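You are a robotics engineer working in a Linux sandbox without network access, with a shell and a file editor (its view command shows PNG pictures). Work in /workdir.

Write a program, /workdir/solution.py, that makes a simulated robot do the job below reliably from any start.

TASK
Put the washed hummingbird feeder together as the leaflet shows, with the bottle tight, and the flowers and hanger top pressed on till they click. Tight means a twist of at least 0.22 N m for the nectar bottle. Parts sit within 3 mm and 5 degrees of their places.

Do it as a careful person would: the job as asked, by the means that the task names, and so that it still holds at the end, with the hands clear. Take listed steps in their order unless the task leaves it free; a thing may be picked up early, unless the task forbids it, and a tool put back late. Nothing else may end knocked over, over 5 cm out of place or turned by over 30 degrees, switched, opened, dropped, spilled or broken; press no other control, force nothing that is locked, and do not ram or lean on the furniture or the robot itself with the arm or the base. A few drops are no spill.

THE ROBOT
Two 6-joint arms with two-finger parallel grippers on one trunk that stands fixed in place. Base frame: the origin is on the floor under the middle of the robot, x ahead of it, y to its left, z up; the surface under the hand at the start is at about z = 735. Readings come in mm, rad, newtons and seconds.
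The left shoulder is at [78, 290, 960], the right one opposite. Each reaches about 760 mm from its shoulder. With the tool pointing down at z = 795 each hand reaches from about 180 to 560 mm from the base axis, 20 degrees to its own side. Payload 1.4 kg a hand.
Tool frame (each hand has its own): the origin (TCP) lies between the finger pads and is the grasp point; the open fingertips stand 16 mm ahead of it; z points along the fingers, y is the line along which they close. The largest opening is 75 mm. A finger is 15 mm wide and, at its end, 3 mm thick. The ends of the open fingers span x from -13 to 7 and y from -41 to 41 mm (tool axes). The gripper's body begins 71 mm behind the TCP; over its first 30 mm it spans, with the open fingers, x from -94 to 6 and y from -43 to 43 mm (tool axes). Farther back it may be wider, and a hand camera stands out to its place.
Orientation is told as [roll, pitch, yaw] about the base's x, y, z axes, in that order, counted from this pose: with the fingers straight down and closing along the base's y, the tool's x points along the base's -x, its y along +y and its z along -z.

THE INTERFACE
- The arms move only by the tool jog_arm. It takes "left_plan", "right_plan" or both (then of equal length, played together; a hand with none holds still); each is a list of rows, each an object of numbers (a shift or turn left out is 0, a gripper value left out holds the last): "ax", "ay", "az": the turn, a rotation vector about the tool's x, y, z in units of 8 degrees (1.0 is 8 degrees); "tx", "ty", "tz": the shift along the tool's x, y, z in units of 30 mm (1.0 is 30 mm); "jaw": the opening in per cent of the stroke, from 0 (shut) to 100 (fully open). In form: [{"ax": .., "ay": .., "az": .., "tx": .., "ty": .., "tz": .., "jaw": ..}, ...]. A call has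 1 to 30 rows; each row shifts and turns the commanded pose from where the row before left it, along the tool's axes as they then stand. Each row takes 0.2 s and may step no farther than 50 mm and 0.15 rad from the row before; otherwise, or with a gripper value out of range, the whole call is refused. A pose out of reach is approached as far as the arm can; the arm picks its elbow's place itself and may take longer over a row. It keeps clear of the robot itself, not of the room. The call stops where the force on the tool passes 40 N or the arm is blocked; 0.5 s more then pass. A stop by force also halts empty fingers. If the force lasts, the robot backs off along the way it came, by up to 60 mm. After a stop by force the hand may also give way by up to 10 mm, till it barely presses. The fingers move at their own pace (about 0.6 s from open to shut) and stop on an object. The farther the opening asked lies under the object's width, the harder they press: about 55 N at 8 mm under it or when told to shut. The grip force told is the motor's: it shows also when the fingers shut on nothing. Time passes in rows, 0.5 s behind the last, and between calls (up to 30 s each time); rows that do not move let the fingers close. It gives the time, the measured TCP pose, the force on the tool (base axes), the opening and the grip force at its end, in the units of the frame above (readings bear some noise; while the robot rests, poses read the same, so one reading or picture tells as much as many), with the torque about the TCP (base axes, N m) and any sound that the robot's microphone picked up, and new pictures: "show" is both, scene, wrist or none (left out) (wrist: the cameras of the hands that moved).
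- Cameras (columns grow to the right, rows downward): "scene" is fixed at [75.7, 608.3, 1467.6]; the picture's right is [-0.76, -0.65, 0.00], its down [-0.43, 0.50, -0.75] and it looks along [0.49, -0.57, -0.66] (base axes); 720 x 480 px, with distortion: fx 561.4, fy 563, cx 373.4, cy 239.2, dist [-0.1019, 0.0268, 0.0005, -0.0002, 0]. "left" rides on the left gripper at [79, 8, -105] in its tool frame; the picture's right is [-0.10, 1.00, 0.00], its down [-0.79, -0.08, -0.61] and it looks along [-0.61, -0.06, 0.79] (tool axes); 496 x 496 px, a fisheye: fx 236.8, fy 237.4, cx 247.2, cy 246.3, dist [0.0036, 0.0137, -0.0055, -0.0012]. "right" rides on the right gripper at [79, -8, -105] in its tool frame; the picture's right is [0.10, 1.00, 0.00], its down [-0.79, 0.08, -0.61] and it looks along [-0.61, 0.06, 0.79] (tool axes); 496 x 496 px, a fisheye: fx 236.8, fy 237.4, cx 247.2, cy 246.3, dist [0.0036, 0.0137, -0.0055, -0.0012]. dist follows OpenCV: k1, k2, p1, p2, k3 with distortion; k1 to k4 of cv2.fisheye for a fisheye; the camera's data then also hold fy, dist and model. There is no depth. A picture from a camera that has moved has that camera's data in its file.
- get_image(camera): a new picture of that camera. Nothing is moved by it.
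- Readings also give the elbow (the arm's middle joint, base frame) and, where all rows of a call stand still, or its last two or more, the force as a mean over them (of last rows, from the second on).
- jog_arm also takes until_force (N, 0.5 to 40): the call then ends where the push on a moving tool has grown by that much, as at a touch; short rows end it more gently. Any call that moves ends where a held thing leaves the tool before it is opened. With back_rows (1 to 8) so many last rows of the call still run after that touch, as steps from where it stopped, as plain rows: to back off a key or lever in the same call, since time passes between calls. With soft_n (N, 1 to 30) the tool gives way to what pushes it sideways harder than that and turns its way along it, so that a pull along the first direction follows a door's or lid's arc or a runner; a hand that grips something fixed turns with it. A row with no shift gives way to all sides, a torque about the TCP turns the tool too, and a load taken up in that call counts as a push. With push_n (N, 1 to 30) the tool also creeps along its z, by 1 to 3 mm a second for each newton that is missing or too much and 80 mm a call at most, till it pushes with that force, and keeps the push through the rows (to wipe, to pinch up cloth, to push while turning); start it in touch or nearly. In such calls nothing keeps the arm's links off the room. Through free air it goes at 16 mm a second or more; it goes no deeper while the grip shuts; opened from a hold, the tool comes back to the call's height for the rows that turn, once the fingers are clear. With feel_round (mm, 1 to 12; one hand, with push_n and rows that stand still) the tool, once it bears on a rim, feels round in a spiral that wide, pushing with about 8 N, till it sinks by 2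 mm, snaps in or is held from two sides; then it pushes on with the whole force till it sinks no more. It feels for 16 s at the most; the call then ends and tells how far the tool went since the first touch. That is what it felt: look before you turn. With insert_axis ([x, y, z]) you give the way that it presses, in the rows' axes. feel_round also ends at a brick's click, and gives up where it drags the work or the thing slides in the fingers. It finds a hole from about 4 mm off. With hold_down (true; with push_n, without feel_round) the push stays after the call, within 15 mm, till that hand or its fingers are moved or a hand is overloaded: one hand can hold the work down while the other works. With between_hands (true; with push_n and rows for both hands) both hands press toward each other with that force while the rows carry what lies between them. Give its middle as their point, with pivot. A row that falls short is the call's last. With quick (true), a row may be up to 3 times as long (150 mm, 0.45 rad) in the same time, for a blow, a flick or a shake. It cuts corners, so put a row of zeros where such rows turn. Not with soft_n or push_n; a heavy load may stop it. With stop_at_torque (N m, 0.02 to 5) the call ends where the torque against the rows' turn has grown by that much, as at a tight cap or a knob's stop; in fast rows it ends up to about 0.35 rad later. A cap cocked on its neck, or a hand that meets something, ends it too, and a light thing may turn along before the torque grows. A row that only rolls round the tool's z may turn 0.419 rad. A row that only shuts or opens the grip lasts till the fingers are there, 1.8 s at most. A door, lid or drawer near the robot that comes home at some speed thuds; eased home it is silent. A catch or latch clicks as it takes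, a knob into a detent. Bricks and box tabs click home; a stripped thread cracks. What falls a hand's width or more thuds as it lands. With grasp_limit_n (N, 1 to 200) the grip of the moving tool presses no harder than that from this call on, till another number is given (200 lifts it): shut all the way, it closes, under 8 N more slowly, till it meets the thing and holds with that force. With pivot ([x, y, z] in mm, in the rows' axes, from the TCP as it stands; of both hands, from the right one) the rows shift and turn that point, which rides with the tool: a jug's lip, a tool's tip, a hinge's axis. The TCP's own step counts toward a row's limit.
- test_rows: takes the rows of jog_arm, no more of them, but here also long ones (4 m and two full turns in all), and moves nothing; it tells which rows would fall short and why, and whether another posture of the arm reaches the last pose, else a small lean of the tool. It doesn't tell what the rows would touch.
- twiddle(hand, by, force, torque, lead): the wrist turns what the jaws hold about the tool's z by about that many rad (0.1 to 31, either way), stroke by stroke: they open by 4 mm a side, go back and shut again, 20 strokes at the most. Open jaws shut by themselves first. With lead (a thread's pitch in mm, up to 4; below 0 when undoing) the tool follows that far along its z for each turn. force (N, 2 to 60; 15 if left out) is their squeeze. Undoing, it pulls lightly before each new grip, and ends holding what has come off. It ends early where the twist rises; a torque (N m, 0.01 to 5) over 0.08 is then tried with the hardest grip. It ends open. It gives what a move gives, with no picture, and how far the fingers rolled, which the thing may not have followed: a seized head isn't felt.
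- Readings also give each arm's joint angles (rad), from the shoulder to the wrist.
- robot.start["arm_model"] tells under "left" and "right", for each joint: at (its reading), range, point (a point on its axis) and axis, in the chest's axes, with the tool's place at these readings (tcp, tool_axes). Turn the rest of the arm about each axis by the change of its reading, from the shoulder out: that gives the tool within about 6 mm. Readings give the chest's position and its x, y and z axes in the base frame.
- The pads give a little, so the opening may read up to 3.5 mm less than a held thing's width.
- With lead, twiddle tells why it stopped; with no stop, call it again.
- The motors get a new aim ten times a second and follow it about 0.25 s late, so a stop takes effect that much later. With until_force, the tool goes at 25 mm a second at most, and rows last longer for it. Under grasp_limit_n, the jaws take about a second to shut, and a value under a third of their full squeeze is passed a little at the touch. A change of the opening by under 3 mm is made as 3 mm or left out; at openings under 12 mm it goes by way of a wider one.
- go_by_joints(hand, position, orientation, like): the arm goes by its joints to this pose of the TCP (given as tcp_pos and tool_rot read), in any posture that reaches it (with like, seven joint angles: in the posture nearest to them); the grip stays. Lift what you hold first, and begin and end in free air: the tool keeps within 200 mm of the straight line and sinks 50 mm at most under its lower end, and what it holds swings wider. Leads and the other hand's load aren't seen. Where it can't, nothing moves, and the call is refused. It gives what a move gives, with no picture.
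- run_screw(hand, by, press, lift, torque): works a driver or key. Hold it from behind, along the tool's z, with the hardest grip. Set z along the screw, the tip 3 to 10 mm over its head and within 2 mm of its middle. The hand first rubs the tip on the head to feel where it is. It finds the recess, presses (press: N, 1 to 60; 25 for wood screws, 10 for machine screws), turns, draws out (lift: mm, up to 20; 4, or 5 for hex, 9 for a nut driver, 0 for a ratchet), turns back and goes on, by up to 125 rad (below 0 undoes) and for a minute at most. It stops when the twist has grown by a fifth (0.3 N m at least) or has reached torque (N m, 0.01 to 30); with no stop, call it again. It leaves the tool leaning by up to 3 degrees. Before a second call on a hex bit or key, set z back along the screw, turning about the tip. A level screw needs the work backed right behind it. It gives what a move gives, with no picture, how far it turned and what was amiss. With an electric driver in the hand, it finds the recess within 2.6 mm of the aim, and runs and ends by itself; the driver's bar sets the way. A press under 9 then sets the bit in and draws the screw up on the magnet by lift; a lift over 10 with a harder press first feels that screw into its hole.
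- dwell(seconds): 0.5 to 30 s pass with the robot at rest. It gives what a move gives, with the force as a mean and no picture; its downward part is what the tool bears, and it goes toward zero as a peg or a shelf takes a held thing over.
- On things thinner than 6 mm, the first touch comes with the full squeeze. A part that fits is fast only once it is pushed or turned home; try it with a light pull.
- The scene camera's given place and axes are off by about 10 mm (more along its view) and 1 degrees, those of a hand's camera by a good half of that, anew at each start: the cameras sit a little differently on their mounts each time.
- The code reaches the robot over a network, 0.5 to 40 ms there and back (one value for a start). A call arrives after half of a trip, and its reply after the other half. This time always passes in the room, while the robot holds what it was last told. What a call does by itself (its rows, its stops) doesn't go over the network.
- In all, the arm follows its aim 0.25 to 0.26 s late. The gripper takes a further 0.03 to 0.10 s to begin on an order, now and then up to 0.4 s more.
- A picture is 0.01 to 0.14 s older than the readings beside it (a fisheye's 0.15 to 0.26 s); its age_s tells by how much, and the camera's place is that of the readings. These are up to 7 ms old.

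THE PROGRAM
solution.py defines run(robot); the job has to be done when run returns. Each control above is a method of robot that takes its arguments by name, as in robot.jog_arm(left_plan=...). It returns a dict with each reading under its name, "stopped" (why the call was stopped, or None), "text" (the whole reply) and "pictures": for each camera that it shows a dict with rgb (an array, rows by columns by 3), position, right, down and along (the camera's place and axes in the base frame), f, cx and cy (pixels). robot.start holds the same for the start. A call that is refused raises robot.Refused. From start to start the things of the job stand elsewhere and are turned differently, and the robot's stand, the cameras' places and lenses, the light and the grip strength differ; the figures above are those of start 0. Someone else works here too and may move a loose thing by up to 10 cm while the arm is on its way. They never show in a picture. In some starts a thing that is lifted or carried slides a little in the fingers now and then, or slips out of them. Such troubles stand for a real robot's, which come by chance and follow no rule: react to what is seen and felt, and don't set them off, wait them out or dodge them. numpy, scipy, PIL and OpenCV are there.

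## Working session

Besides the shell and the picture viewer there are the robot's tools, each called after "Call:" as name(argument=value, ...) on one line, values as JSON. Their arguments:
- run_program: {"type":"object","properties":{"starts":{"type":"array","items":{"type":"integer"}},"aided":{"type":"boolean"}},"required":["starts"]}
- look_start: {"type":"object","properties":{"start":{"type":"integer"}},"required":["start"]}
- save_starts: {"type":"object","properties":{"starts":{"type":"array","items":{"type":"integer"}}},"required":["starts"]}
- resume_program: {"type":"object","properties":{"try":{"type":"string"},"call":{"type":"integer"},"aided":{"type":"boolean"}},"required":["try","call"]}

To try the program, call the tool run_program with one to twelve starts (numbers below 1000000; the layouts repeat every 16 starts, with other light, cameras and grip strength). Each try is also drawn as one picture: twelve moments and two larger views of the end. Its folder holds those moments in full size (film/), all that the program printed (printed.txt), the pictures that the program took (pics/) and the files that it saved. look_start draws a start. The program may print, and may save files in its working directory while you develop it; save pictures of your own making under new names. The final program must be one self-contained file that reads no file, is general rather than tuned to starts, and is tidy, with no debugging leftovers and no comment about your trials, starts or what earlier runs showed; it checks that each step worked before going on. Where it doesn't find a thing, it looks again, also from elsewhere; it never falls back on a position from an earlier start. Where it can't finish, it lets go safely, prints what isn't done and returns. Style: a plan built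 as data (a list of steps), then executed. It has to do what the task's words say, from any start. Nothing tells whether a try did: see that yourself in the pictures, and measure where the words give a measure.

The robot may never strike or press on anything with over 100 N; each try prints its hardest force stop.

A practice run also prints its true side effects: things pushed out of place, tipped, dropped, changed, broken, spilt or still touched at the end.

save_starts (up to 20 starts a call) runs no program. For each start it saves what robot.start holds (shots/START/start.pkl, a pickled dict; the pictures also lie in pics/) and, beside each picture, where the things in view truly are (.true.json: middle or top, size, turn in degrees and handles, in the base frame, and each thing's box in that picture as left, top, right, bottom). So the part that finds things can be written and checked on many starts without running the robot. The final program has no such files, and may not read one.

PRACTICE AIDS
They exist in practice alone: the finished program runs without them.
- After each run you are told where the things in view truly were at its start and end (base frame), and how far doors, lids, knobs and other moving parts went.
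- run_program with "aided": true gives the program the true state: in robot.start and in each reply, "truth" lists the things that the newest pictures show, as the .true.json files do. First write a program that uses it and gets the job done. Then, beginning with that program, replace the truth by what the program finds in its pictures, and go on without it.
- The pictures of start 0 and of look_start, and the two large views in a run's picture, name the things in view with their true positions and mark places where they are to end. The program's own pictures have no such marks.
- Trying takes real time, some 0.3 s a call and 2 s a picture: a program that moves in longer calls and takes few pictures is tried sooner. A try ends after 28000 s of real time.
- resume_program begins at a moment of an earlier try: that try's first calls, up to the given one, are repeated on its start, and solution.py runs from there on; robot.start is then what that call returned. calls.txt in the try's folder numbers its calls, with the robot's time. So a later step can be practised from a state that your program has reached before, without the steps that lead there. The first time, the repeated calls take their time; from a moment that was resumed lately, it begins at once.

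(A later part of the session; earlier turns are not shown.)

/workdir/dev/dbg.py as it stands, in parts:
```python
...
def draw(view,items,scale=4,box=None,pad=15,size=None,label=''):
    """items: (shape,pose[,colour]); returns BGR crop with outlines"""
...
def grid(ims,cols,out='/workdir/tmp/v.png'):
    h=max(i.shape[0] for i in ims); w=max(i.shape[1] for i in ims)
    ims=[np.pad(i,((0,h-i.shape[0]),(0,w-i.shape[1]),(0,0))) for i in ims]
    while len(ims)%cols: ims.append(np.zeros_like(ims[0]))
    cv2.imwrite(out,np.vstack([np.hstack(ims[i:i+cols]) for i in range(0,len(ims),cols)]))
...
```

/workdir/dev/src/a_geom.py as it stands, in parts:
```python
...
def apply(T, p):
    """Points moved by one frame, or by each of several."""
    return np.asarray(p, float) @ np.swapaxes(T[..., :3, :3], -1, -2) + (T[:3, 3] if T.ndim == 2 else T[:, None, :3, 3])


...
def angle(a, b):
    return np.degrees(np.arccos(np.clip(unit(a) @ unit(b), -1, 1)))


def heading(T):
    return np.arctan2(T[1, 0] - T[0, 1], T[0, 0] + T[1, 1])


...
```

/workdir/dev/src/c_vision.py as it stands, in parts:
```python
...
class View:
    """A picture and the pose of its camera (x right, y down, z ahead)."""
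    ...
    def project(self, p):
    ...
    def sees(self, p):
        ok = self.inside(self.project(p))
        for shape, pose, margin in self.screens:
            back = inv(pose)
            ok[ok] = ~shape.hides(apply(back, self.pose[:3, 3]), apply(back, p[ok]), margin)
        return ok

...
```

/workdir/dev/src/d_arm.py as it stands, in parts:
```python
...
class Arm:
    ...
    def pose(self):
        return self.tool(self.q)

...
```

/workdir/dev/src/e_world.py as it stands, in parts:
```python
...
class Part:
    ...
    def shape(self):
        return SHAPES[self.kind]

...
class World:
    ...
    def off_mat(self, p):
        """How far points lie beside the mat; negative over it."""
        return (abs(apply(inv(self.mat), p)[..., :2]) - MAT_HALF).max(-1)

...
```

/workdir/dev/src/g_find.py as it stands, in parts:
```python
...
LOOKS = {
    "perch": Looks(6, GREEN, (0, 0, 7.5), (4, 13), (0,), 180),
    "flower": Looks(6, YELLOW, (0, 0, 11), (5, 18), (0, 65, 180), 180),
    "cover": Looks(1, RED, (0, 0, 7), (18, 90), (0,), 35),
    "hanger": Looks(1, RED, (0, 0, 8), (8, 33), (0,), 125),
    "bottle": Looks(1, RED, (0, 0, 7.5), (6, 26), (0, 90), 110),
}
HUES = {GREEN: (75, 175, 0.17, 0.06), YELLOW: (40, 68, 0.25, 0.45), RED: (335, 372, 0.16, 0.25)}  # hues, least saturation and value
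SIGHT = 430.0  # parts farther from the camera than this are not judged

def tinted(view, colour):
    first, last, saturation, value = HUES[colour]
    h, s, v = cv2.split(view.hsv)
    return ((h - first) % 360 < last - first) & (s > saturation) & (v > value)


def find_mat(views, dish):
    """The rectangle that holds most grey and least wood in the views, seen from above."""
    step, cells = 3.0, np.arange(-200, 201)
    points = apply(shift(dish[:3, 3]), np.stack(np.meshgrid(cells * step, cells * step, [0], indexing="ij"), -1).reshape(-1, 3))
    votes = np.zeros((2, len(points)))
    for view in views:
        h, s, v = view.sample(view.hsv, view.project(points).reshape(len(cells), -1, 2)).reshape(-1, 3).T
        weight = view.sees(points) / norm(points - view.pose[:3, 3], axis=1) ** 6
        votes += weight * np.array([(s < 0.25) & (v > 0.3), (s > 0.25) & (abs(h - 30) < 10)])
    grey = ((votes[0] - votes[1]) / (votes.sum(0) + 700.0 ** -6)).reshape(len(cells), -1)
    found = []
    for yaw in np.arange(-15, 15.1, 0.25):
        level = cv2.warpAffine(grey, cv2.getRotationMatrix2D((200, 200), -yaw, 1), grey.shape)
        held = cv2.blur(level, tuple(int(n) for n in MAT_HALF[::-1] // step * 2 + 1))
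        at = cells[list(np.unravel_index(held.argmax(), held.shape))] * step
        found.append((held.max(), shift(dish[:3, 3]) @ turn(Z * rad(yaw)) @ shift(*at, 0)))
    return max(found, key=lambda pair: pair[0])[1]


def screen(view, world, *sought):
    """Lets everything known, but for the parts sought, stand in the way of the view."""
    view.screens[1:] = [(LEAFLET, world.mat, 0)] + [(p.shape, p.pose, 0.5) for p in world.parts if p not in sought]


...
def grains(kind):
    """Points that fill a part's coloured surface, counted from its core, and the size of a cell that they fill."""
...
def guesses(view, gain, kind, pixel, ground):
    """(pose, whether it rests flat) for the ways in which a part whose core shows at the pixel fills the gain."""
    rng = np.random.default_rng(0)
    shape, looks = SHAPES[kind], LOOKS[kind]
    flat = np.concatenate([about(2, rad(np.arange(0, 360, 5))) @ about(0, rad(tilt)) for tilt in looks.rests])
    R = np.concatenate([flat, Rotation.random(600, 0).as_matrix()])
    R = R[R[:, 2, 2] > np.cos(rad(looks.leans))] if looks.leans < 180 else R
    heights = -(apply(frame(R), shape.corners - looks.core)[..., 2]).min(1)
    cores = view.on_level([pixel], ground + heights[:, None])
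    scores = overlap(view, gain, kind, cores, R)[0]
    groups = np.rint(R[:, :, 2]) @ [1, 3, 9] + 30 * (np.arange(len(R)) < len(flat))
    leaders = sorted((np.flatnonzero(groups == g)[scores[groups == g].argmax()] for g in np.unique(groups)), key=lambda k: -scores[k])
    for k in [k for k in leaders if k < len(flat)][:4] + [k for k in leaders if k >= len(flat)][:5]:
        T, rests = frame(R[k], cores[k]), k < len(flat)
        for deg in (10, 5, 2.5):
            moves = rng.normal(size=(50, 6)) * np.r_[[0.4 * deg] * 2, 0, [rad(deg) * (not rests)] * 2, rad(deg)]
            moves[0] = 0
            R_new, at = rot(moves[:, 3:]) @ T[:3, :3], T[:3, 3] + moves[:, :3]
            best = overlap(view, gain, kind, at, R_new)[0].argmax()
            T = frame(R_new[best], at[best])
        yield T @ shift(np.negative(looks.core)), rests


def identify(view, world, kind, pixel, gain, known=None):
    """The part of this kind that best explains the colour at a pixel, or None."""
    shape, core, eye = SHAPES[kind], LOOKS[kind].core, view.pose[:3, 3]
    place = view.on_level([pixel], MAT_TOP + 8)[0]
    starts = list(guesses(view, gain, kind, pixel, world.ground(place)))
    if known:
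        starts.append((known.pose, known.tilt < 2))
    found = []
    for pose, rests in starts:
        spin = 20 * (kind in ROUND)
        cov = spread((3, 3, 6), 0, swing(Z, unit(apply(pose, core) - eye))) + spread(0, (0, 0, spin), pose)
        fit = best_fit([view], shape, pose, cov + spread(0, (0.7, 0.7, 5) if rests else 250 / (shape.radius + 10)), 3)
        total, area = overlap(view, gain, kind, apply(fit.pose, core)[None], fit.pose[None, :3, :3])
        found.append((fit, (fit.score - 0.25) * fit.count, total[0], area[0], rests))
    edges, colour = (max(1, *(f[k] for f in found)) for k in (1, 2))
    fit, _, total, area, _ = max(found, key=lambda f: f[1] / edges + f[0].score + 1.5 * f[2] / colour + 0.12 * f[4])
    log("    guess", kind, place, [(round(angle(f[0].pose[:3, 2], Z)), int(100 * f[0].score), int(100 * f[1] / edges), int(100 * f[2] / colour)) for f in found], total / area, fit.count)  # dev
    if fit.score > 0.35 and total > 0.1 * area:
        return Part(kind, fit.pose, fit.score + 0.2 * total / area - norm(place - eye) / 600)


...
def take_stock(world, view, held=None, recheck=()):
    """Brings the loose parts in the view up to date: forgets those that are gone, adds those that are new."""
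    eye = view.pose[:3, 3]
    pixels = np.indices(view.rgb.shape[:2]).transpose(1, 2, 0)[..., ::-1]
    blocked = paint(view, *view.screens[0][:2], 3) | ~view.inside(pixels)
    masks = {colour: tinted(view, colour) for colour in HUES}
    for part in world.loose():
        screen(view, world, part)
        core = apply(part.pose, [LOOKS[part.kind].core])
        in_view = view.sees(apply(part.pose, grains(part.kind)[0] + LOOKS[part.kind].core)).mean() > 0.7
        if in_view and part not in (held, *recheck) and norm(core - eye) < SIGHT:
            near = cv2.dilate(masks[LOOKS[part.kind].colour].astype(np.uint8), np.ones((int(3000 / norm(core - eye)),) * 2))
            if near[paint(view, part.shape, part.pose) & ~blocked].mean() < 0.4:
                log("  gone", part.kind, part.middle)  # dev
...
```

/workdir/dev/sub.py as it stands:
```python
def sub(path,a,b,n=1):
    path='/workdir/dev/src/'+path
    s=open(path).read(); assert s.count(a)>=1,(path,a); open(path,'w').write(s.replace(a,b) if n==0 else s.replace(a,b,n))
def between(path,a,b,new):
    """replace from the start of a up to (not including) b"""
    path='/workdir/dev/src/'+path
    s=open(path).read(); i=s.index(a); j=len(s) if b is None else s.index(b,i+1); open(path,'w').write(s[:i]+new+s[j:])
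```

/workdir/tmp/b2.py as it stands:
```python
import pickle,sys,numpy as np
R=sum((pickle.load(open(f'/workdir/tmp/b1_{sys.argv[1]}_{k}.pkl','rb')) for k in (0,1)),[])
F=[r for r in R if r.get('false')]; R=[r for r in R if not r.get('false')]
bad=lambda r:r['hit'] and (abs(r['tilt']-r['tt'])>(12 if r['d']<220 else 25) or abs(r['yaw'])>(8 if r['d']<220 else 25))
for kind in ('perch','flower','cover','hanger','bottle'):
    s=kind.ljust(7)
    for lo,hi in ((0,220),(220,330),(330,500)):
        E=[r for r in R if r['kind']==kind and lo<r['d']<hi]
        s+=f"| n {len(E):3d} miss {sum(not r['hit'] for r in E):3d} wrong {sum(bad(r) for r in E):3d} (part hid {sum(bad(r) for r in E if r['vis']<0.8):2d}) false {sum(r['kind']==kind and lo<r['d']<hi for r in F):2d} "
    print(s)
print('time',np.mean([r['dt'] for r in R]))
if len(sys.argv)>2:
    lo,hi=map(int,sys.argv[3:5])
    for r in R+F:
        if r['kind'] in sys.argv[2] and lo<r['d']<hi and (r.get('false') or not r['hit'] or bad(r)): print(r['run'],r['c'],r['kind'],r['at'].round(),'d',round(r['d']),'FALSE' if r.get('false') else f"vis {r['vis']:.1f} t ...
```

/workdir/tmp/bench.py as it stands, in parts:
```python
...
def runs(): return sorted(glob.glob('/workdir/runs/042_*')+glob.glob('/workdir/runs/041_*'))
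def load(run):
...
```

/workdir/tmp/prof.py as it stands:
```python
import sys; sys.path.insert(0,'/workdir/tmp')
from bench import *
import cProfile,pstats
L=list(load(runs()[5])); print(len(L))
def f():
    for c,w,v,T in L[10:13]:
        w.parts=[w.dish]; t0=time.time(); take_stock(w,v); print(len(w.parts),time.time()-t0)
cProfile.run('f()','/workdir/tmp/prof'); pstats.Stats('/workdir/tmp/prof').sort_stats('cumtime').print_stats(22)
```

```bash
cd /workdir && ls tmp/b1_*; env | grep -i thread; pkill -f b1.py; export OMP_NUM_THREADS=1 OPENBLAS_NUM_THREADS=1; python tmp/prof.py | cut -c1-150 | grep -v "^$" | head -22
```

```text
22
6 8.669999122619629
6 8.188549280166626
5 8.357885837554932
Sun Dec 27 10:59:49 2026    /workdir/tmp/prof
         7375590 function calls (7375483 primitive calls) in 24.839 seconds
   Ordered by: cumulative time
   List reduced from 344 to 22 due to restriction <22>
   ncalls  tottime  percall  cumtime  percall filename:lineno(function)
        1    0.000    0.000   25.217   25.217 {built-in method builtins.exec}
        1    0.000    0.000   25.217   25.217 <string>:1(<module>)
        1    0.000    0.000   25.217   25.217 /workdir/tmp/prof.py:5(f)
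        3    0.046    0.015   25.216    8.405 /workdir/dev/src/g_find.py:134(take_stock)
       21    0.005    0.000   24.888    1.185 /workdir/dev/src/g_find.py:105(identify)
      177    0.024    0.000   17.608    0.099 /workdir/dev/src/c_vision.py:166(best_fit)
      708    0.326    0.000   17.556    0.025 /workdir/dev/src/c_vision.py:135(fit_shape)
     1062    6.132    0.006    7.766    0.007 /workdir/dev/src/c_vision.py:174(vote)
      198    0.041    0.000    7.031    0.036 /workdir/dev/src/g_find.py:82(guesses)
      729    0.575    0.001    7.012    0.010 /workdir/dev/src/g_find.py:70(overlap)
     6372    0.012    0.000    5.981    0.001 /workdir/dev/src/c_vision.py:142(<genexpr>)
     3186    0.559    0.000    5.969    0.002 /workdir/dev/src/c_vision.py:81(__init__)
    17560    2.485    0.000    5.798    0.000 /workdir/dev/src/c_vision.py:38(project)ls: cannot access 'tmp/b1_*': No such file or directory
```

```bash
cd /workdir && python - <<'E'
import sys; sys.path.insert(0,'dev')
from sub import *
between('g_find.py','HUES = {','SIGHT =','')
between('g_find.py','def tinted','def find_mat','''def tints(view):
    """The pixels of each plastic's colour. Yellow in the shade has nearly the hue of the wood, but is stronger."""
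    h, s, v = cv2.split(view.hsv)
    return {GREEN: (75 < h) & (h < 175) & (s > 0.17) & (v > 0.06),
            YELLOW: (25 < h) & (h < 68) & (s > 0.25) & (v > 0.2) & (h + 18 * s - 4 * v > 45),
            RED: ((h - 335) % 360 < 37) & (s > 0.16) & (v > 0.25)}


''')
sub('g_find.py','masks = {colour: tinted(view, colour) for colour in HUES}','masks = tints(view)')
sub('g_find.py','''    groups = np.rint(R[:, :, 2]) @ [1, 3, 9] + 30 * (np.arange(len(R)) < len(flat))
''','''    groups = np.rint(R[:, :, 2]) @ [1, 3, 9] + 30 * (np.arange(len(R)) < len(flat))
''')
sub('g_find.py','''    for k in [k for k in leaders if k < len(flat)][:4] + [k for k in leaders if k >= len(flat)][:5]:
''','''    lying = [k for k in leaders if k < len(flat) and abs(R[k, 2, 2]) < 0.9]
    for k in [k for k in leaders if k < len(flat) and k not in lying] + lying[:3] + [k for k in leaders if k >= len(flat)][:5]:
''')
sub('g_find.py','''    edges, colour = (max''','''    S["found"] = found  # dev
    edges, colour = (max''')
E
cat > tmp/b3.py <<'E'
import sys; sys.path.insert(0,'/workdir/tmp')
from bench import *
import g_find
real=g_find.identify; res=[]; rng=np.random.default_rng(0); S=devlog.S
kinds=sys.argv[3].split(',') if len(sys.argv)>3 else list(LOOKS)
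for run in runs()[int(sys.argv[1])::2]:
    for c,w,v,T in load(run):
        eye=v.pose[:3,3]
        for p in T:
            d=norm(p.middle-eye); u=rng.random()
            odd=p.true_tilt>3 and p.kind!='bottle'
            if d>SIGHT-15 or u>(1 if d<175 else 0.12+0.2*odd+0.2*(p.kind in('bottle','hanger'))) or p.kind not in kinds: continue
            w.parts=[w.dish]+T; screen(v,w,p); vis=v.sees(apply(p.pose,grains(p.kind)[0]+LOOKS[p.kind].core)).mean()
            if vis<0.5: continue
            uv=v.project(apply(p.pose,LOOKS[p.kind].core)); r=min(p.shape.radius,60)*237/d*1.1; cands=[]
            def wrapped(view,world,kind,pixel,*a):
                if norm(uv-pixel)>r or LOOKS[kind].colour!=LOOKS[p.kind].colour: return None
                q=real(view,world,kind,pixel,*a); cands.append((kind,pixel,S['found'])); return q
            g_find.identify=wrapped
            w.parts=[w.dish]+[o for o in T if o is not p and o.true_tilt in(0,180,90) and o.kind!='bottle']; keepers=list(w.parts); t0=time.time()
            w.forget=lambda part:None
            for o in T: o.merit=9
            take_stock(w,v); found=[q for q in w.parts if q not in keepers]
            q=min((q for q in found if q.kind==p.kind),key=lambda q:norm(q.middle-p.middle),default=None)
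            hit=q is not None and norm(q.middle-p.middle)<0.9*p.shape.radius
            yaw=np.degrees(heading(inv(p.pose)@q.pose)) if hit and p.kind=='perch' and p.true_tilt==0 else 0
            res.append(dict(run=run[-11:],c=c,kind=p.kind,d=d,vis=vis,tt=p.true_tilt,hit=hit,tilt=q.tilt if hit else -1,yaw=yaw,merit=q.merit if hit else -9,err=q.middle-p.middle if hit else None,raw=apply(q.seen,q.shape.middle)-p.middle if hit else None,at=p.middle,dt=time.time()-t0,cands=cands,pose=p.pose,edge=abs(w.off_mat(p.middle)),eye=eye))
            for o in found:
                if o is not q or not hit: res.append(dict(run=run[-11:],c=c,kind=o.kind,d=d,false=True,merit=o.merit,at=o.middle,tilt=o.tilt))
    print(run[-11:],len(res),flush=True)
pickle.dump(res,open(f'/workdir/tmp/b1_{sys.argv[2]}_{sys.argv[1]}.pkl','wb'))
E
sed -i "1s/.*/import pickle,sys,numpy as np; sys.path[:0]=['\/workdir\/dev\/src','\/workdir\/dev']/" tmp/b2.py
export OMP_NUM_THREADS=1 OPENBLAS_NUM_THREADS=1; time (timeout 560 python tmp/b3.py 0 a & timeout 560 python tmp/b3.py 1 a; wait); python tmp/b2.py a
```

```text
041_start13 19
041_start15 14
/041_start4 37
/041_start7 43
042_start18 79
042_start17 80
042_start21 116
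042_start19 118
042_start22 152
042_start23 149
042_start24 193
042_start25 184
042_start27 215
042_start26 223
042_start28 261
042_start30 257
perch  | n 110 miss   2 wrong   3 (part hid  1) false  0 | n  29 miss   0 wrong   2 (part hid  0) false  0 | n  31 miss   0 wrong   3 (part hid  2) false  0 
flower | n 159 miss   7 wrong   0 (part hid  0) false  2 | n  34 miss   4 wrong   0 (part hid  0) false  0 | n  28 miss   0 wrong   0 (part hid  0) false  0 
cover  | n   9 miss   7 wrong   0 (part hid  0) false  0 | n   5 miss   1 wrong   0 (part hid  0) false  0 | n   6 miss   0 wrong   0 (part hid  0) false  0 
hanger | n  34 miss   1 wrong   1 (part hid  0) false  0 | n  15 miss   0 wrong   1 (part hid  0) false  1 | n  10 miss   1 wrong   0 (part hid  0) false  0 
bottle | n  17 miss   9 wrong   1 (part hid  0) false  1 | n  13 miss   6 wrong   0 (part hid  0) false  0 | n  14 miss  10 wrong   0 (part hid  0) false  0 
time 1.4526838903761095
real	6m27.391s
user	12m4.989s
sys	0m19.450s
```

```bash
cd /workdir && python tmp/b2.py a perch,flower,cover,hanger,bottle 0 500; cat > tmp/b4.py <<'E'
"""show failures: b4.py TAG kinds"""
import sys; sys.path.insert(0,'/workdir/tmp')
from bench import *
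R=sum((pickle.load(open(f'/workdir/tmp/b1_{sys.argv[1]}_{k}.pkl','rb')) for k in (0,1)),[])
bad=lambda r:r['hit'] and (abs(r['tilt']-r['tt'])>(12 if r['d']<220 else 25) or abs(r['yaw'])>(8 if r['d']<220 else 25))
ims=[]
for r in R:
    if r['kind'] in sys.argv[2] and not r.get('false') and (not r['hit'] or bad(r)):
        run='/workdir/runs/'+r['run'].strip('/'); d=pickle.load(open(run+f"/p{r['c']:04d}.pkl",'rb')); v=View(d['picture'],d['pose'],d['white'])
        uv=v.project(r['at']); h=max(22,SHAPES[r['kind']].radius*237/r['d']*1.5); box=np.clip(np.r_[uv-h,uv+h],0,495).astype(int)
        items=[]
        if r['cands']:
            for kind,px,f in r['cands']:
                if kind==r['kind']: items=[(SHAPES[kind],max(f,key=lambda x:x[0].score)[0].pose)]; break
        ims.append(dbg.draw(v,items,box=box,size=(240,240),label=f"{r['run'][-2:]}:{r['c']} {r['tt']}>{r['tilt']:.0f} n{len(r['cands'])}"))
dbg.grid(ims[:36],6)
E
python tmp/b4.py a perch,flower,hanger,cover
```

```text
perch  | n 110 miss   2 wrong   3 (part hid  1) false  0 | n  29 miss   0 wrong   2 (part hid  0) false  0 | n  31 miss   0 wrong   3 (part hid  2) false  0 
flower | n 159 miss   7 wrong   0 (part hid  0) false  2 | n  34 miss   4 wrong   0 (part hid  0) false  0 | n  28 miss   0 wrong   0 (part hid  0) false  0 
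cover  | n   9 miss   7 wrong   0 (part hid  0) false  0 | n   5 miss   1 wrong   0 (part hid  0) false  0 | n   6 miss   0 wrong   0 (part hid  0) false  0 
hanger | n  34 miss   1 wrong   1 (part hid  0) false  0 | n  15 miss   0 wrong   1 (part hid  0) false  1 | n  10 miss   1 wrong   0 (part hid  0) false  0 
bottle | n  17 miss   9 wrong   1 (part hid  0) false  1 | n  13 miss   6 wrong   0 (part hid  0) false  0 | n  14 miss  10 wrong   0 (part hid  0) false  0 
time 1.4526838903761095
041_start13 79 flower [ 785. -189.  743.] d 152 vis 1.0 true 180 got -1 0 -9
041_start13 94 flower [ 781. -191.  743.] d 150 vis 1.0 true 180 got -1 0 -9
041_start13 110 flower [ 773. -238.  743.] d 152 vis 0.8 true 180 got -1 0 -9
/041_start4 105 perch [403. -48. 749.] d 348 vis 1.0 true 20 got 168 0 0.18
042_start17 115 bottle [ 661. -133.  814.] d 304 vis 0.6 true 0 got -1 0 -9
042_start17 131 perch [447. 357. 754.] d 197 vis 1.0 true 0 got -1 0 -9
042_start19 86 flower [ 591. -422.  755.] d 309 vis 0.7 true 0 got -1 0 -9
042_start19 90 perch [597. 323. 742.] d 324 vis 0.8 true 0 got 168 101 0.19
042_start19 99 cover [663. 180. 758.] d 169 vis 1.0 true 0 got -1 0 -9
042_start19 108 cover [663. 180. 758.] d 162 vis 0.6 true 0 got -1 0 -9
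042_start22 44 flower [ 446. -188.  755.] d 325 vis 1.0 true 0 got -1 0 -9
042_start22 63 bottle [ 647. -138.  774.] d 208 vis 1.0 true 90 got -1 0 -9
042_start22 66 hanger [ 653. -261.  769.] d 379 vis 0.8 true 0 got -1 0 -9
042_start22 69 bottle [ 647. -138.  774.] d 350 vis 1.0 true 90 got -1 0 -9
042_start22 75 flower [ 446. -188.  755.] d 114 vis 1.0 true 0 got -1 0 -9
042_start22 97 cover [612. 289. 758.] d 163 vis 1.0 true 0 got -1 0 -9
042_start24 43 hanger [ 577. -297.  767.] d 276 vis 1.0 true 26 got 69 0 0.13
042_start24 66 hanger [ 577. -297.  767.] d 156 vis 1.0 true 26 got 108 0 0.39
042_start24 72 bottle [640. -63. 774.] d 388 vis 0.7 true 90 got -1 0 -9
042_start24 89 cover [623. 317. 758.] d 305 vis 0.6 true 0 got -1 0 -9
042_start26 59 perch [377. 327. 749.] d 306 vis 1.0 true 21 got 153 0 0.33
042_start26 88 bottle [587.  17. 774.] d 347 vis 1.0 true 90 got -1 0 -9
042_start26 91 perch [365. 399. 747.] d 169 vis 1.0 true 20 got 164 0 0.46
042_start26 91 perch [377. 327. 749.] d 172 vis 1.0 true 21 got 157 0 0.49
042_start28 50 perch [397. 221. 749.] d 390 vis 0.7 true 18 got 123 0 0.11
042_start28 50 bottle [702. -77. 774.] d 367 vis 1.0 true 90 got -1 0 -9
042_start28 65 bottle [702. -77. 774.] d 225 vis 1.0 true 90 got -1 0 -9
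042_start28 124 bottle [702. -77. 774.] d 379 vis 1.0 true 90 got -1 0 -9
041_start15 68 bottle [ 620. -155.  774.] d 163 vis 1.0 true 90 got -1 0 -9
041_start15 68 hanger [ 671. -293.  769.] d 66 vis 0.9 true 0 got -1 0 -9
041_start15 73 bottle [ 620. -155.  774.] d 168 vis 1.0 true 90 got -1 0 -9
041_start15 82 bottle [ 620. -155.  774.] d 216 vis 1.0 true 90 got -1 0 -9
/041_start7 45 bottle [ 602. -212.  774.] d 368 vis 1.0 true 90 got -1 0 -9
/041_start7 47 perch [395. 109. 749.] d 387 vis 0.7 true 20 got 87 0 0.05
/041_start7 110 bottle [ 602. -212.  775.] d 272 vis 1.0 true 90 got -1 0 -9
042_start18 71 bottle [644. -92. 774.] d 411 vis 1.0 true 90 got -1 0 -9
042_start18 74 bottle [644. -92. 774.] d 293 vis 0.9 true 90 got -1 0 -9
042_start18 77 bottle [644. -92. 774.] d 286 vis 1.0 true 90 got -1 0 -9
042_start18 102 perch [390. 250. 742.] d 172 vis 0.7 true 0 got 157 -52 0.47
042_start21 68 bottle [ 696. -160.  774.] d 310 vis 0.8 true 90 got -1 0 -9
042_start21 93 cover [632. 273. 758.] d 158 vis 1.0 true 0 got -1 0 -9
042_start21 102 perch [445. 310. 754.] d 192 vis 0.6 true 0 got -1 0 -9
042_start23 48 bottle [ 628. -181.  774.] d 364 vis 1.0 true 90 got -1 0 -9
042_start23 68 flower [ 811. -275.  743.] d 267 vis 1.0 true 180 got -1 0 -9
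042_start23 74 flower [ 420. -339.  743.] d 158 vis 1.0 true 0 got -1 0 -9
042_start23 74 bottle [ 628. -181.  774.] d 357 vis 1.0 true 90 got -1 0 -9
042_start23 77 bottle [ 628. -181.  774.] d 198 vis 1.0 true 90 got -1 0 -9
042_start25 71 bottle [ 628. -196.  774.] d 339 vis 1.0 true 90 got -1 0 -9
042_start25 74 bottle [ 628. -196.  774.] d 117 vis 1.0 true 90 got -1 0 -9
042_start25 80 bottle [ 628. -196.  774.] d 104 vis 1.0 true 90 got -1 0 -9
042_start25 83 bottle [ 628. -196.  774.] d 174 vis 1.0 true 90 got -1 0 -9
042_start25 100 cover [642. 252. 758.] d 170 vis 1.0 true 0 got -1 0 -9
042_start27 48 flower [ 547. -411.  743.] d 281 vis 1.0 true 0 got -1 0 -9
042_start27 96 cover [640. 242. 758.] d 164 vis 1.0 true 0 got -1 0 -9
042_start30 68 bottle [582. -84. 774.] d 153 vis 0.9 true 90 got 74 0 0.09
042_start30 71 bottle [582. -84. 774.] d 173 vis 1.0 true 90 got -1 0 -9
042_start30 74 flower [ 386. -103.  746.] d 205 vis 1.0 true 63 got -1 0 -9
042_start30 83 flower [ 386. -103.  746.] d 97 vis 0.8 true 63 got -1 0 -9
042_start30 102 cover [667. 425. 758.] d 173 vis 1.0 true 6 got -1 0 -9
041_start13 79 flower [ 766. -192.  743.] d 152 FALSE got 179 0 0.7
041_start13 94 flower [ 762. -195.  743.] d 150 FALSE got 179 0 0.73
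041_start15 68 bottle [ 647. -304.  820.] d 66 FALSE got 0 0 0.67
042_start21 68 hanger [ 695. -205.  767.] d 310 FALSE got 59 0 0.01
```

View /workdir/tmp/v.png

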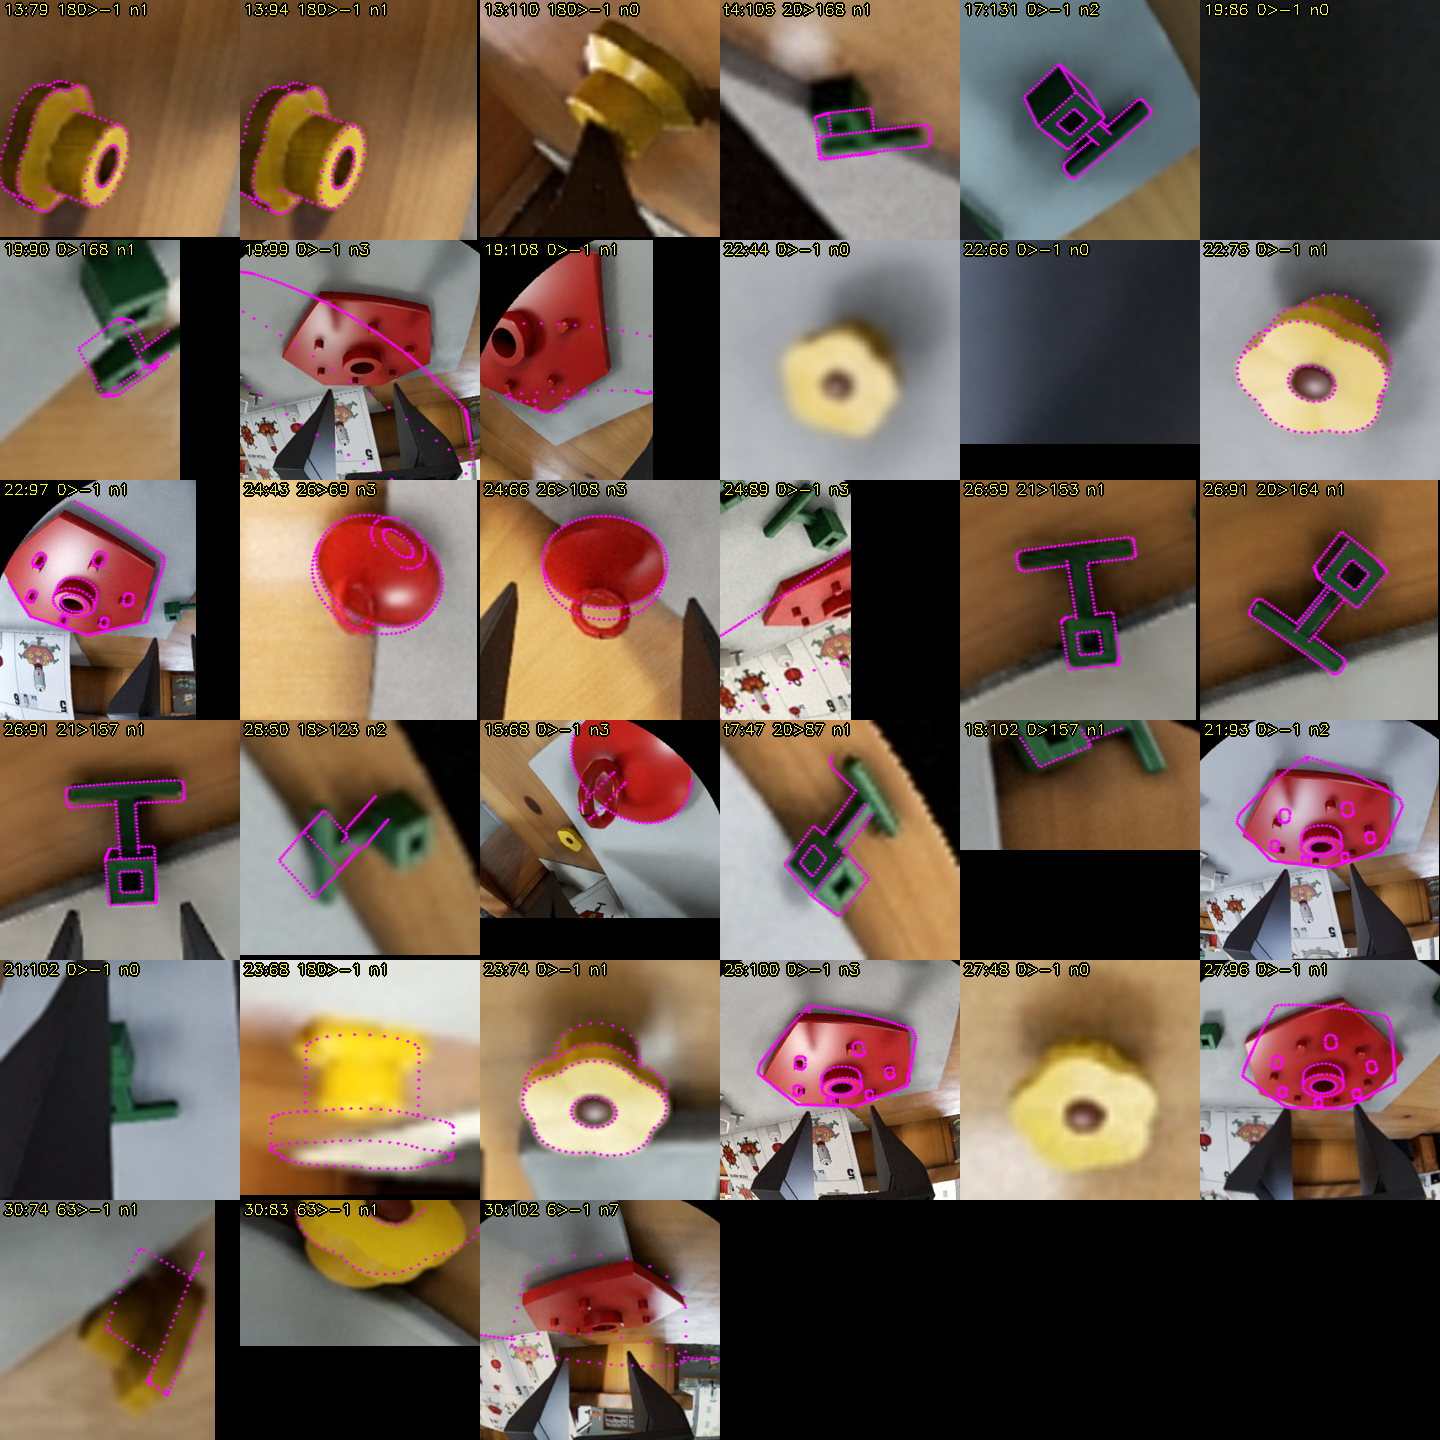

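```bash
cd /workdir && export OMP_NUM_THREADS=1 OPENBLAS_NUM_THREADS=1; sed -i 's/dbg.grid(ims\[:36\],6)/dbg.grid(ims[:30],6)/' tmp/b4.py; python tmp/b4.py a bottle; cat > tmp/b5.py <<'E'
import sys; sys.path.insert(0,'/workdir/tmp')
from bench import *
R=sum((pickle.load(open(f'/workdir/tmp/b1_{sys.argv[1]}_{k}.pkl','rb')) for k in (0,1)),[])
for r in R:
    if r.get('false') or r['kind'] not in sys.argv[2]: continue
    C=[f for k,px,f in r['cands'] if k==r['kind']]
    if not C: continue
    F=C[0]; edges,colour=(max(1,*(f[k] for f in F)) for k in (1,2))
    rows=[(f[1]/edges+f[0].score+1.5*f[2]/colour,angle(f[0].pose[:3,2],Z),f[4],f[0].score,f[1]/edges,f[2]/colour,f[2]/f[3]) for f in F]
    good=[x for x in rows if abs(x[1]-r['tt'])<14]; wrong=[x for x in rows if abs(x[1]-r['tt'])>=25]
    g=max(good,default=None); b=max(wrong,default=None)
    if b and (not g or g[0]-b[0]<0.15 or r['tt'] not in(0,180) and r['kind']!='bottle'):
        f=lambda x:'-' if x is None else f"{x[0]:.2f} t{x[1]:3.0f}{'R' if x[2] else ' '} s{x[3]:.2f} e{x[4]:.2f} c{x[5]:.2f}"
        print(r['run'][-2:],r['c'],r['kind'],r['tt'],f"d{r['d']:.0f} v{r['vis']:.1f} edge{r['edge']:.0f} | {f(g)} | {f(b)}")
E
python tmp/b5.py a perch,flower,hanger
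```

```text
13 52 perch 23 d372 v1.0 edge9 | 3.20 t 18  s0.70 e1.00 c1.00 | 2.56 t 97  s0.50 e0.58 c0.98
13 61 perch 23 d325 v1.0 edge9 | 3.14 t 29  s0.64 e1.00 c1.00 | 2.78 t148  s0.60 e0.88 c0.87
t4 50 hanger 0 d312 v1.0 edge129 | 2.90 t  1R s0.49 e0.91 c1.00 | 2.88 t 81  s0.57 e1.00 c0.87
t4 91 perch 20 d409 v1.0 edge7 | 2.97 t 21  s0.47 e1.00 c1.00 | 2.75 t178  s0.44 e0.87 c0.96
t4 105 perch 20 d348 v1.0 edge7 | 2.54 t 21  s0.46 e0.58 c0.99 | 3.07 t168  s0.61 e1.00 c0.97
19 68 hanger 15 d159 v1.0 edge31 | 3.06 t 14  s0.57 e1.00 c0.99 | 0.61 t130  s0.16 e-0.28 c0.49
19 71 hanger 15 d250 v0.9 edge31 | 3.13 t 14  s0.63 e1.00 c1.00 | 1.79 t150  s0.35 e0.25 c0.80
19 80 hanger 15 d291 v1.0 edge31 | 3.11 t 14  s0.62 e1.00 c1.00 | 1.39 t157  s0.28 e0.08 c0.68
19 90 perch 0 d324 v0.8 edge30 | 2.34 t  1R s0.49 e0.99 c0.57 | 3.14 t168  s0.64 e1.00 c1.00
19 105 perch 0 d149 v0.6 edge49 | 3.15 t  0R s0.68 e1.00 c0.98 | 3.10 t178  s0.67 e0.99 c0.96
22 75 flower 0 d114 v1.0 edge76 | 1.43 t  0R s0.62 e1.00 c-0.13 | 1.43 t 65R s0.14 e-0.20 c1.00
24 43 hanger 26 d276 v1.0 edge17 | - | 2.91 t 69  s0.43 e1.00 c0.99
24 60 hanger 26 d241 v0.9 edge17 | 2.94 t 24  s0.50 e0.95 c0.99 | 2.76 t 58  s0.51 e1.00 c0.83
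24 63 hanger 26 d257 v0.8 edge17 | 2.95 t 25  s0.51 e1.00 c0.96 | 2.37 t 71  s0.38 e0.53 c0.97
24 66 hanger 26 d156 v1.0 edge17 | 1.86 t 28  s0.28 e0.14 c0.96 | 3.00 t108  s0.50 e1.00 c1.00
24 72 perch 19 d367 v1.0 edge9 | 3.13 t 18  s0.67 e1.00 c0.97 | 2.50 t149  s0.50 e0.55 c0.97
24 72 hanger 26 d287 v1.0 edge17 | 3.15 t 25  s0.65 e1.00 c1.00 | 1.57 t134  s0.29 e0.10 c0.79
24 75 hanger 26 d212 v1.0 edge17 | 3.03 t 26  s0.57 e0.96 c1.00 | 1.91 t116  s0.31 e0.20 c0.94
24 78 perch 19 d286 v1.0 edge9 | 3.22 t 18  s0.72 e1.00 c1.00 | 2.25 t 51  s0.41 e0.37 c0.98
24 82 perch 19 d156 v1.0 edge9 | 3.26 t 18  s0.76 e1.00 c1.00 | 2.94 t150  s0.66 e0.79 c0.99
24 85 perch 90 d182 v0.8 edge14 | 3.19 t 92  s0.69 e1.00 c1.00 | 1.82 t  1R s0.40 e0.26 c0.77
24 89 perch 90 d177 v1.0 edge14 | 3.35 t 90  s0.85 e1.00 c1.00 | 1.68 t  1R s0.43 e0.29 c0.64
24 89 perch 19 d359 v1.0 edge9 | 3.18 t 18  s0.71 e1.00 c0.98 | 2.30 t132  s0.46 e0.35 c1.00
24 98 perch 90 d146 v1.0 edge14 | 3.30 t 89  s0.80 e1.00 c1.00 | 0.92 t  0R s0.22 e-0.06 c0.51
24 101 perch 90 d263 v1.0 edge14 | 3.40 t 89  s0.90 e1.00 c1.00 | 1.05 t 46  s0.44 e0.21 c0.27
26 59 perch 21 d306 v1.0 edge14 | - | 3.19 t153  s0.69 e1.00 c1.00
26 88 perch 21 d125 v0.9 edge14 | 3.14 t 21  s0.64 e1.00 c1.00 | 2.06 t 87  s0.44 e0.44 c0.78
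26 91 perch 20 d169 v1.0 edge25 | - | 3.09 t164  s0.59 e1.00 c1.00
26 91 perch 21 d172 v1.0 edge14 | - | 3.13 t157  s0.63 e1.00 c1.00
26 94 perch 20 d180 v1.0 edge25 | 3.21 t 21  s0.74 e1.00 c0.98 | 3.19 t159  s0.73 e0.98 c0.98
26 106 perch 20 d234 v1.0 edge25 | 3.32 t 19  s0.82 e1.00 c1.00 | 2.56 t159  s0.58 e0.63 c0.90
28 50 perch 18 d390 v0.7 edge16 | - | 2.20 t102  s0.29 e0.41 c1.00
28 61 perch 18 d321 v1.0 edge16 | 3.26 t 19  s0.76 e1.00 c1.00 | 2.68 t156  s0.63 e0.82 c0.82
28 73 flower 3 d346 v1.0 edge18 | 2.97 t  0R s0.60 e1.00 c0.91 | 2.39 t 50  s0.46 e0.46 c0.98
28 98 flower 3 d308 v1.0 edge18 | 3.08 t  7  s0.63 e1.00 c0.97 | 2.42 t 80  s0.54 e0.74 c0.76
28 102 perch 18 d371 v1.0 edge16 | 3.18 t 18  s0.68 e1.00 c1.00 | 2.40 t 91  s0.45 e0.48 c0.98
28 112 flower 3 d173 v1.0 edge18 | 3.06 t  1R s0.56 e1.00 c1.00 | 1.69 t 68  s0.44 e0.62 c0.42
15 55 perch 0 d350 v1.0 edge32 | 3.20 t  2  s0.76 e1.00 c0.96 | 3.13 t161  s0.70 e0.94 c1.00
15 55 perch 19 d411 v1.0 edge24 | 3.14 t 18  s0.65 e1.00 c0.99 | 2.80 t 82  s0.55 e0.75 c1.00
t7 45 flower 65 d290 v1.0 edge12 | 3.03 t 64  s0.55 e1.00 c0.99 | 2.26 t104  s0.38 e0.44 c0.96
t7 47 perch 20 d387 v0.7 edge14 | - | 3.06 t 87  s0.58 e0.98 c1.00
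18 48 hanger 24 d332 v1.0 edge20 | 3.12 t 23  s0.63 e1.00 c0.99 | 2.54 t 88  s0.55 e0.57 c0.95
18 65 flower 7 d247 v1.0 edge9 | 2.80 t  1R s0.45 e1.00 c0.90 | 2.13 t180R s0.34 e0.46 c0.89
18 68 hanger 24 d159 v1.0 edge20 | 3.03 t 24  s0.53 e1.00 c1.00 | 2.41 t 69  s0.41 e0.55 c0.96
18 74 hanger 24 d254 v0.8 edge20 | 3.10 t 24  s0.60 e1.00 c1.00 | 1.48 t 70  s0.34 e0.18 c0.64
18 93 perch 20 d219 v1.0 edge16 | 3.10 t 20  s0.60 e1.00 c1.00 | 2.39 t144  s0.52 e0.55 c0.88
18 96 perch 22 d177 v1.0 edge14 | 3.24 t 24  s0.74 e1.00 c1.00 | 3.08 t154  s0.66 e1.00 c0.95
18 99 perch 22 d164 v1.0 edge14 | 3.19 t 21  s0.69 e1.00 c1.00 | 2.04 t157  s0.39 e0.35 c0.87
18 102 perch 22 d164 v1.0 edge14 | 3.16 t 20  s0.66 e1.00 c1.00 | 2.01 t120  s0.37 e0.28 c0.91
18 102 perch 0 d172 v0.7 edge26 | 2.45 t  1R s0.41 e0.54 c1.00 | 2.70 t157  s0.67 e1.00 c0.69
18 105 perch 20 d181 v0.9 edge16 | 3.23 t 20  s0.74 e1.00 c1.00 | 1.83 t 73  s0.51 e0.36 c0.64
21 65 hanger 18 d155 v1.0 edge22 | 3.04 t 18  s0.55 e1.00 c1.00 | 0.65 t113  s0.20 e-0.19 c0.43
21 77 hanger 18 d393 v1.0 edge22 | 3.09 t 18  s0.59 e1.00 c1.00 | 1.67 t129  s0.30 e0.14 c0.82
23 71 flower 65 d165 v1.0 edge12 | 3.10 t 65R s0.62 e1.00 c0.99 | 2.17 t139  s0.37 e0.33 c0.98
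23 74 flower 0 d158 v1.0 edge18 | 1.77 t  0R s0.64 e1.00 c0.09 | 1.72 t 52  s0.24 e-0.02 c1.00
23 74 flower 65 d293 v1.0 edge12 | 3.12 t 63R s0.62 e1.00 c1.00 | 1.39 t 93  s0.23 e-0.09 c0.83
23 77 flower 65 d127 v1.0 edge12 | 3.10 t 67  s0.67 e1.00 c0.95 | 1.22 t  1R s0.21 e-0.13 c0.76
23 90 perch 20 d345 v1.0 edge26 | 3.20 t 19  s0.70 e1.00 c1.00 | 2.56 t 57  s0.51 e0.58 c0.98
23 99 perch 20 d270 v1.0 edge17 | 3.15 t 20  s0.65 e1.00 c1.00 | 1.87 t 92  s0.35 e0.24 c0.85
23 108 perch 20 d172 v1.0 edge26 | 3.21 t 19  s0.72 e1.00 c0.99 | 3.06 t151  s0.68 e0.88 c1.00
23 108 perch 20 d355 v1.0 edge17 | 3.10 t 19  s0.60 e1.00 c1.00 | 2.25 t146  s0.49 e0.52 c0.83
25 52 perch 21 d320 v1.0 edge18 | 3.16 t 20  s0.70 e1.00 c0.97 | 2.88 t140  s0.67 e0.81 c0.93
25 89 perch 21 d181 v1.0 edge18 | 3.15 t 20  s0.69 e1.00 c0.97 | 2.88 t161  s0.57 e0.85 c0.97
27 52 perch 36 d317 v1.0 edge1 | 3.15 t 34  s0.66 e1.00 c0.99 | 2.94 t145  s0.59 e0.84 c1.00
27 61 perch 36 d393 v1.0 edge1 | 2.95 t 36  s0.51 e1.00 c0.95 | 2.72 t 95  s0.45 e0.77 c1.00
27 86 perch 36 d174 v0.9 edge1 | 3.27 t 36  s0.77 e1.00 c1.00 | 2.96 t140  s0.69 e0.81 c0.97
27 99 perch 17 d162 v1.0 edge19 | 3.20 t 16  s0.72 e1.00 c0.99 | 2.86 t171  s0.59 e0.77 c1.00
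27 102 perch 17 d139 v1.0 edge19 | 3.14 t 13  s0.65 e1.00 c0.99 | 2.79 t167  s0.58 e0.82 c0.92
27 108 perch 20 d152 v1.0 edge24 | 3.25 t 20  s0.75 e1.00 c1.00 | 2.41 t117  s0.55 e0.62 c0.82
30 43 flower 63 d354 v1.0 edge8 | 3.03 t 60  s0.55 e1.00 c0.99 | 2.10 t116  s0.34 e0.34 c0.95
30 74 flower 63 d205 v1.0 edge8 | 2.26 t 64R s0.30 e0.86 c0.73 | 1.20 t167  s0.23 e-0.52 c1.00
30 77 flower 63 d169 v1.0 edge8 | 3.15 t 61  s0.69 e1.00 c0.97 | 2.49 t 35  s0.49 e0.50 c1.00
30 83 flower 63 d97 v0.8 edge8 | 1.00 t 63R s0.20 e-0.51 c0.87 | 2.79 t 37  s0.34 e1.00 c0.96
30 96 perch 0 d169 v1.0 edge116 | 3.07 t  0R s0.58 e0.99 c1.00 | 2.93 t144  s0.56 e0.88 c1.00
```

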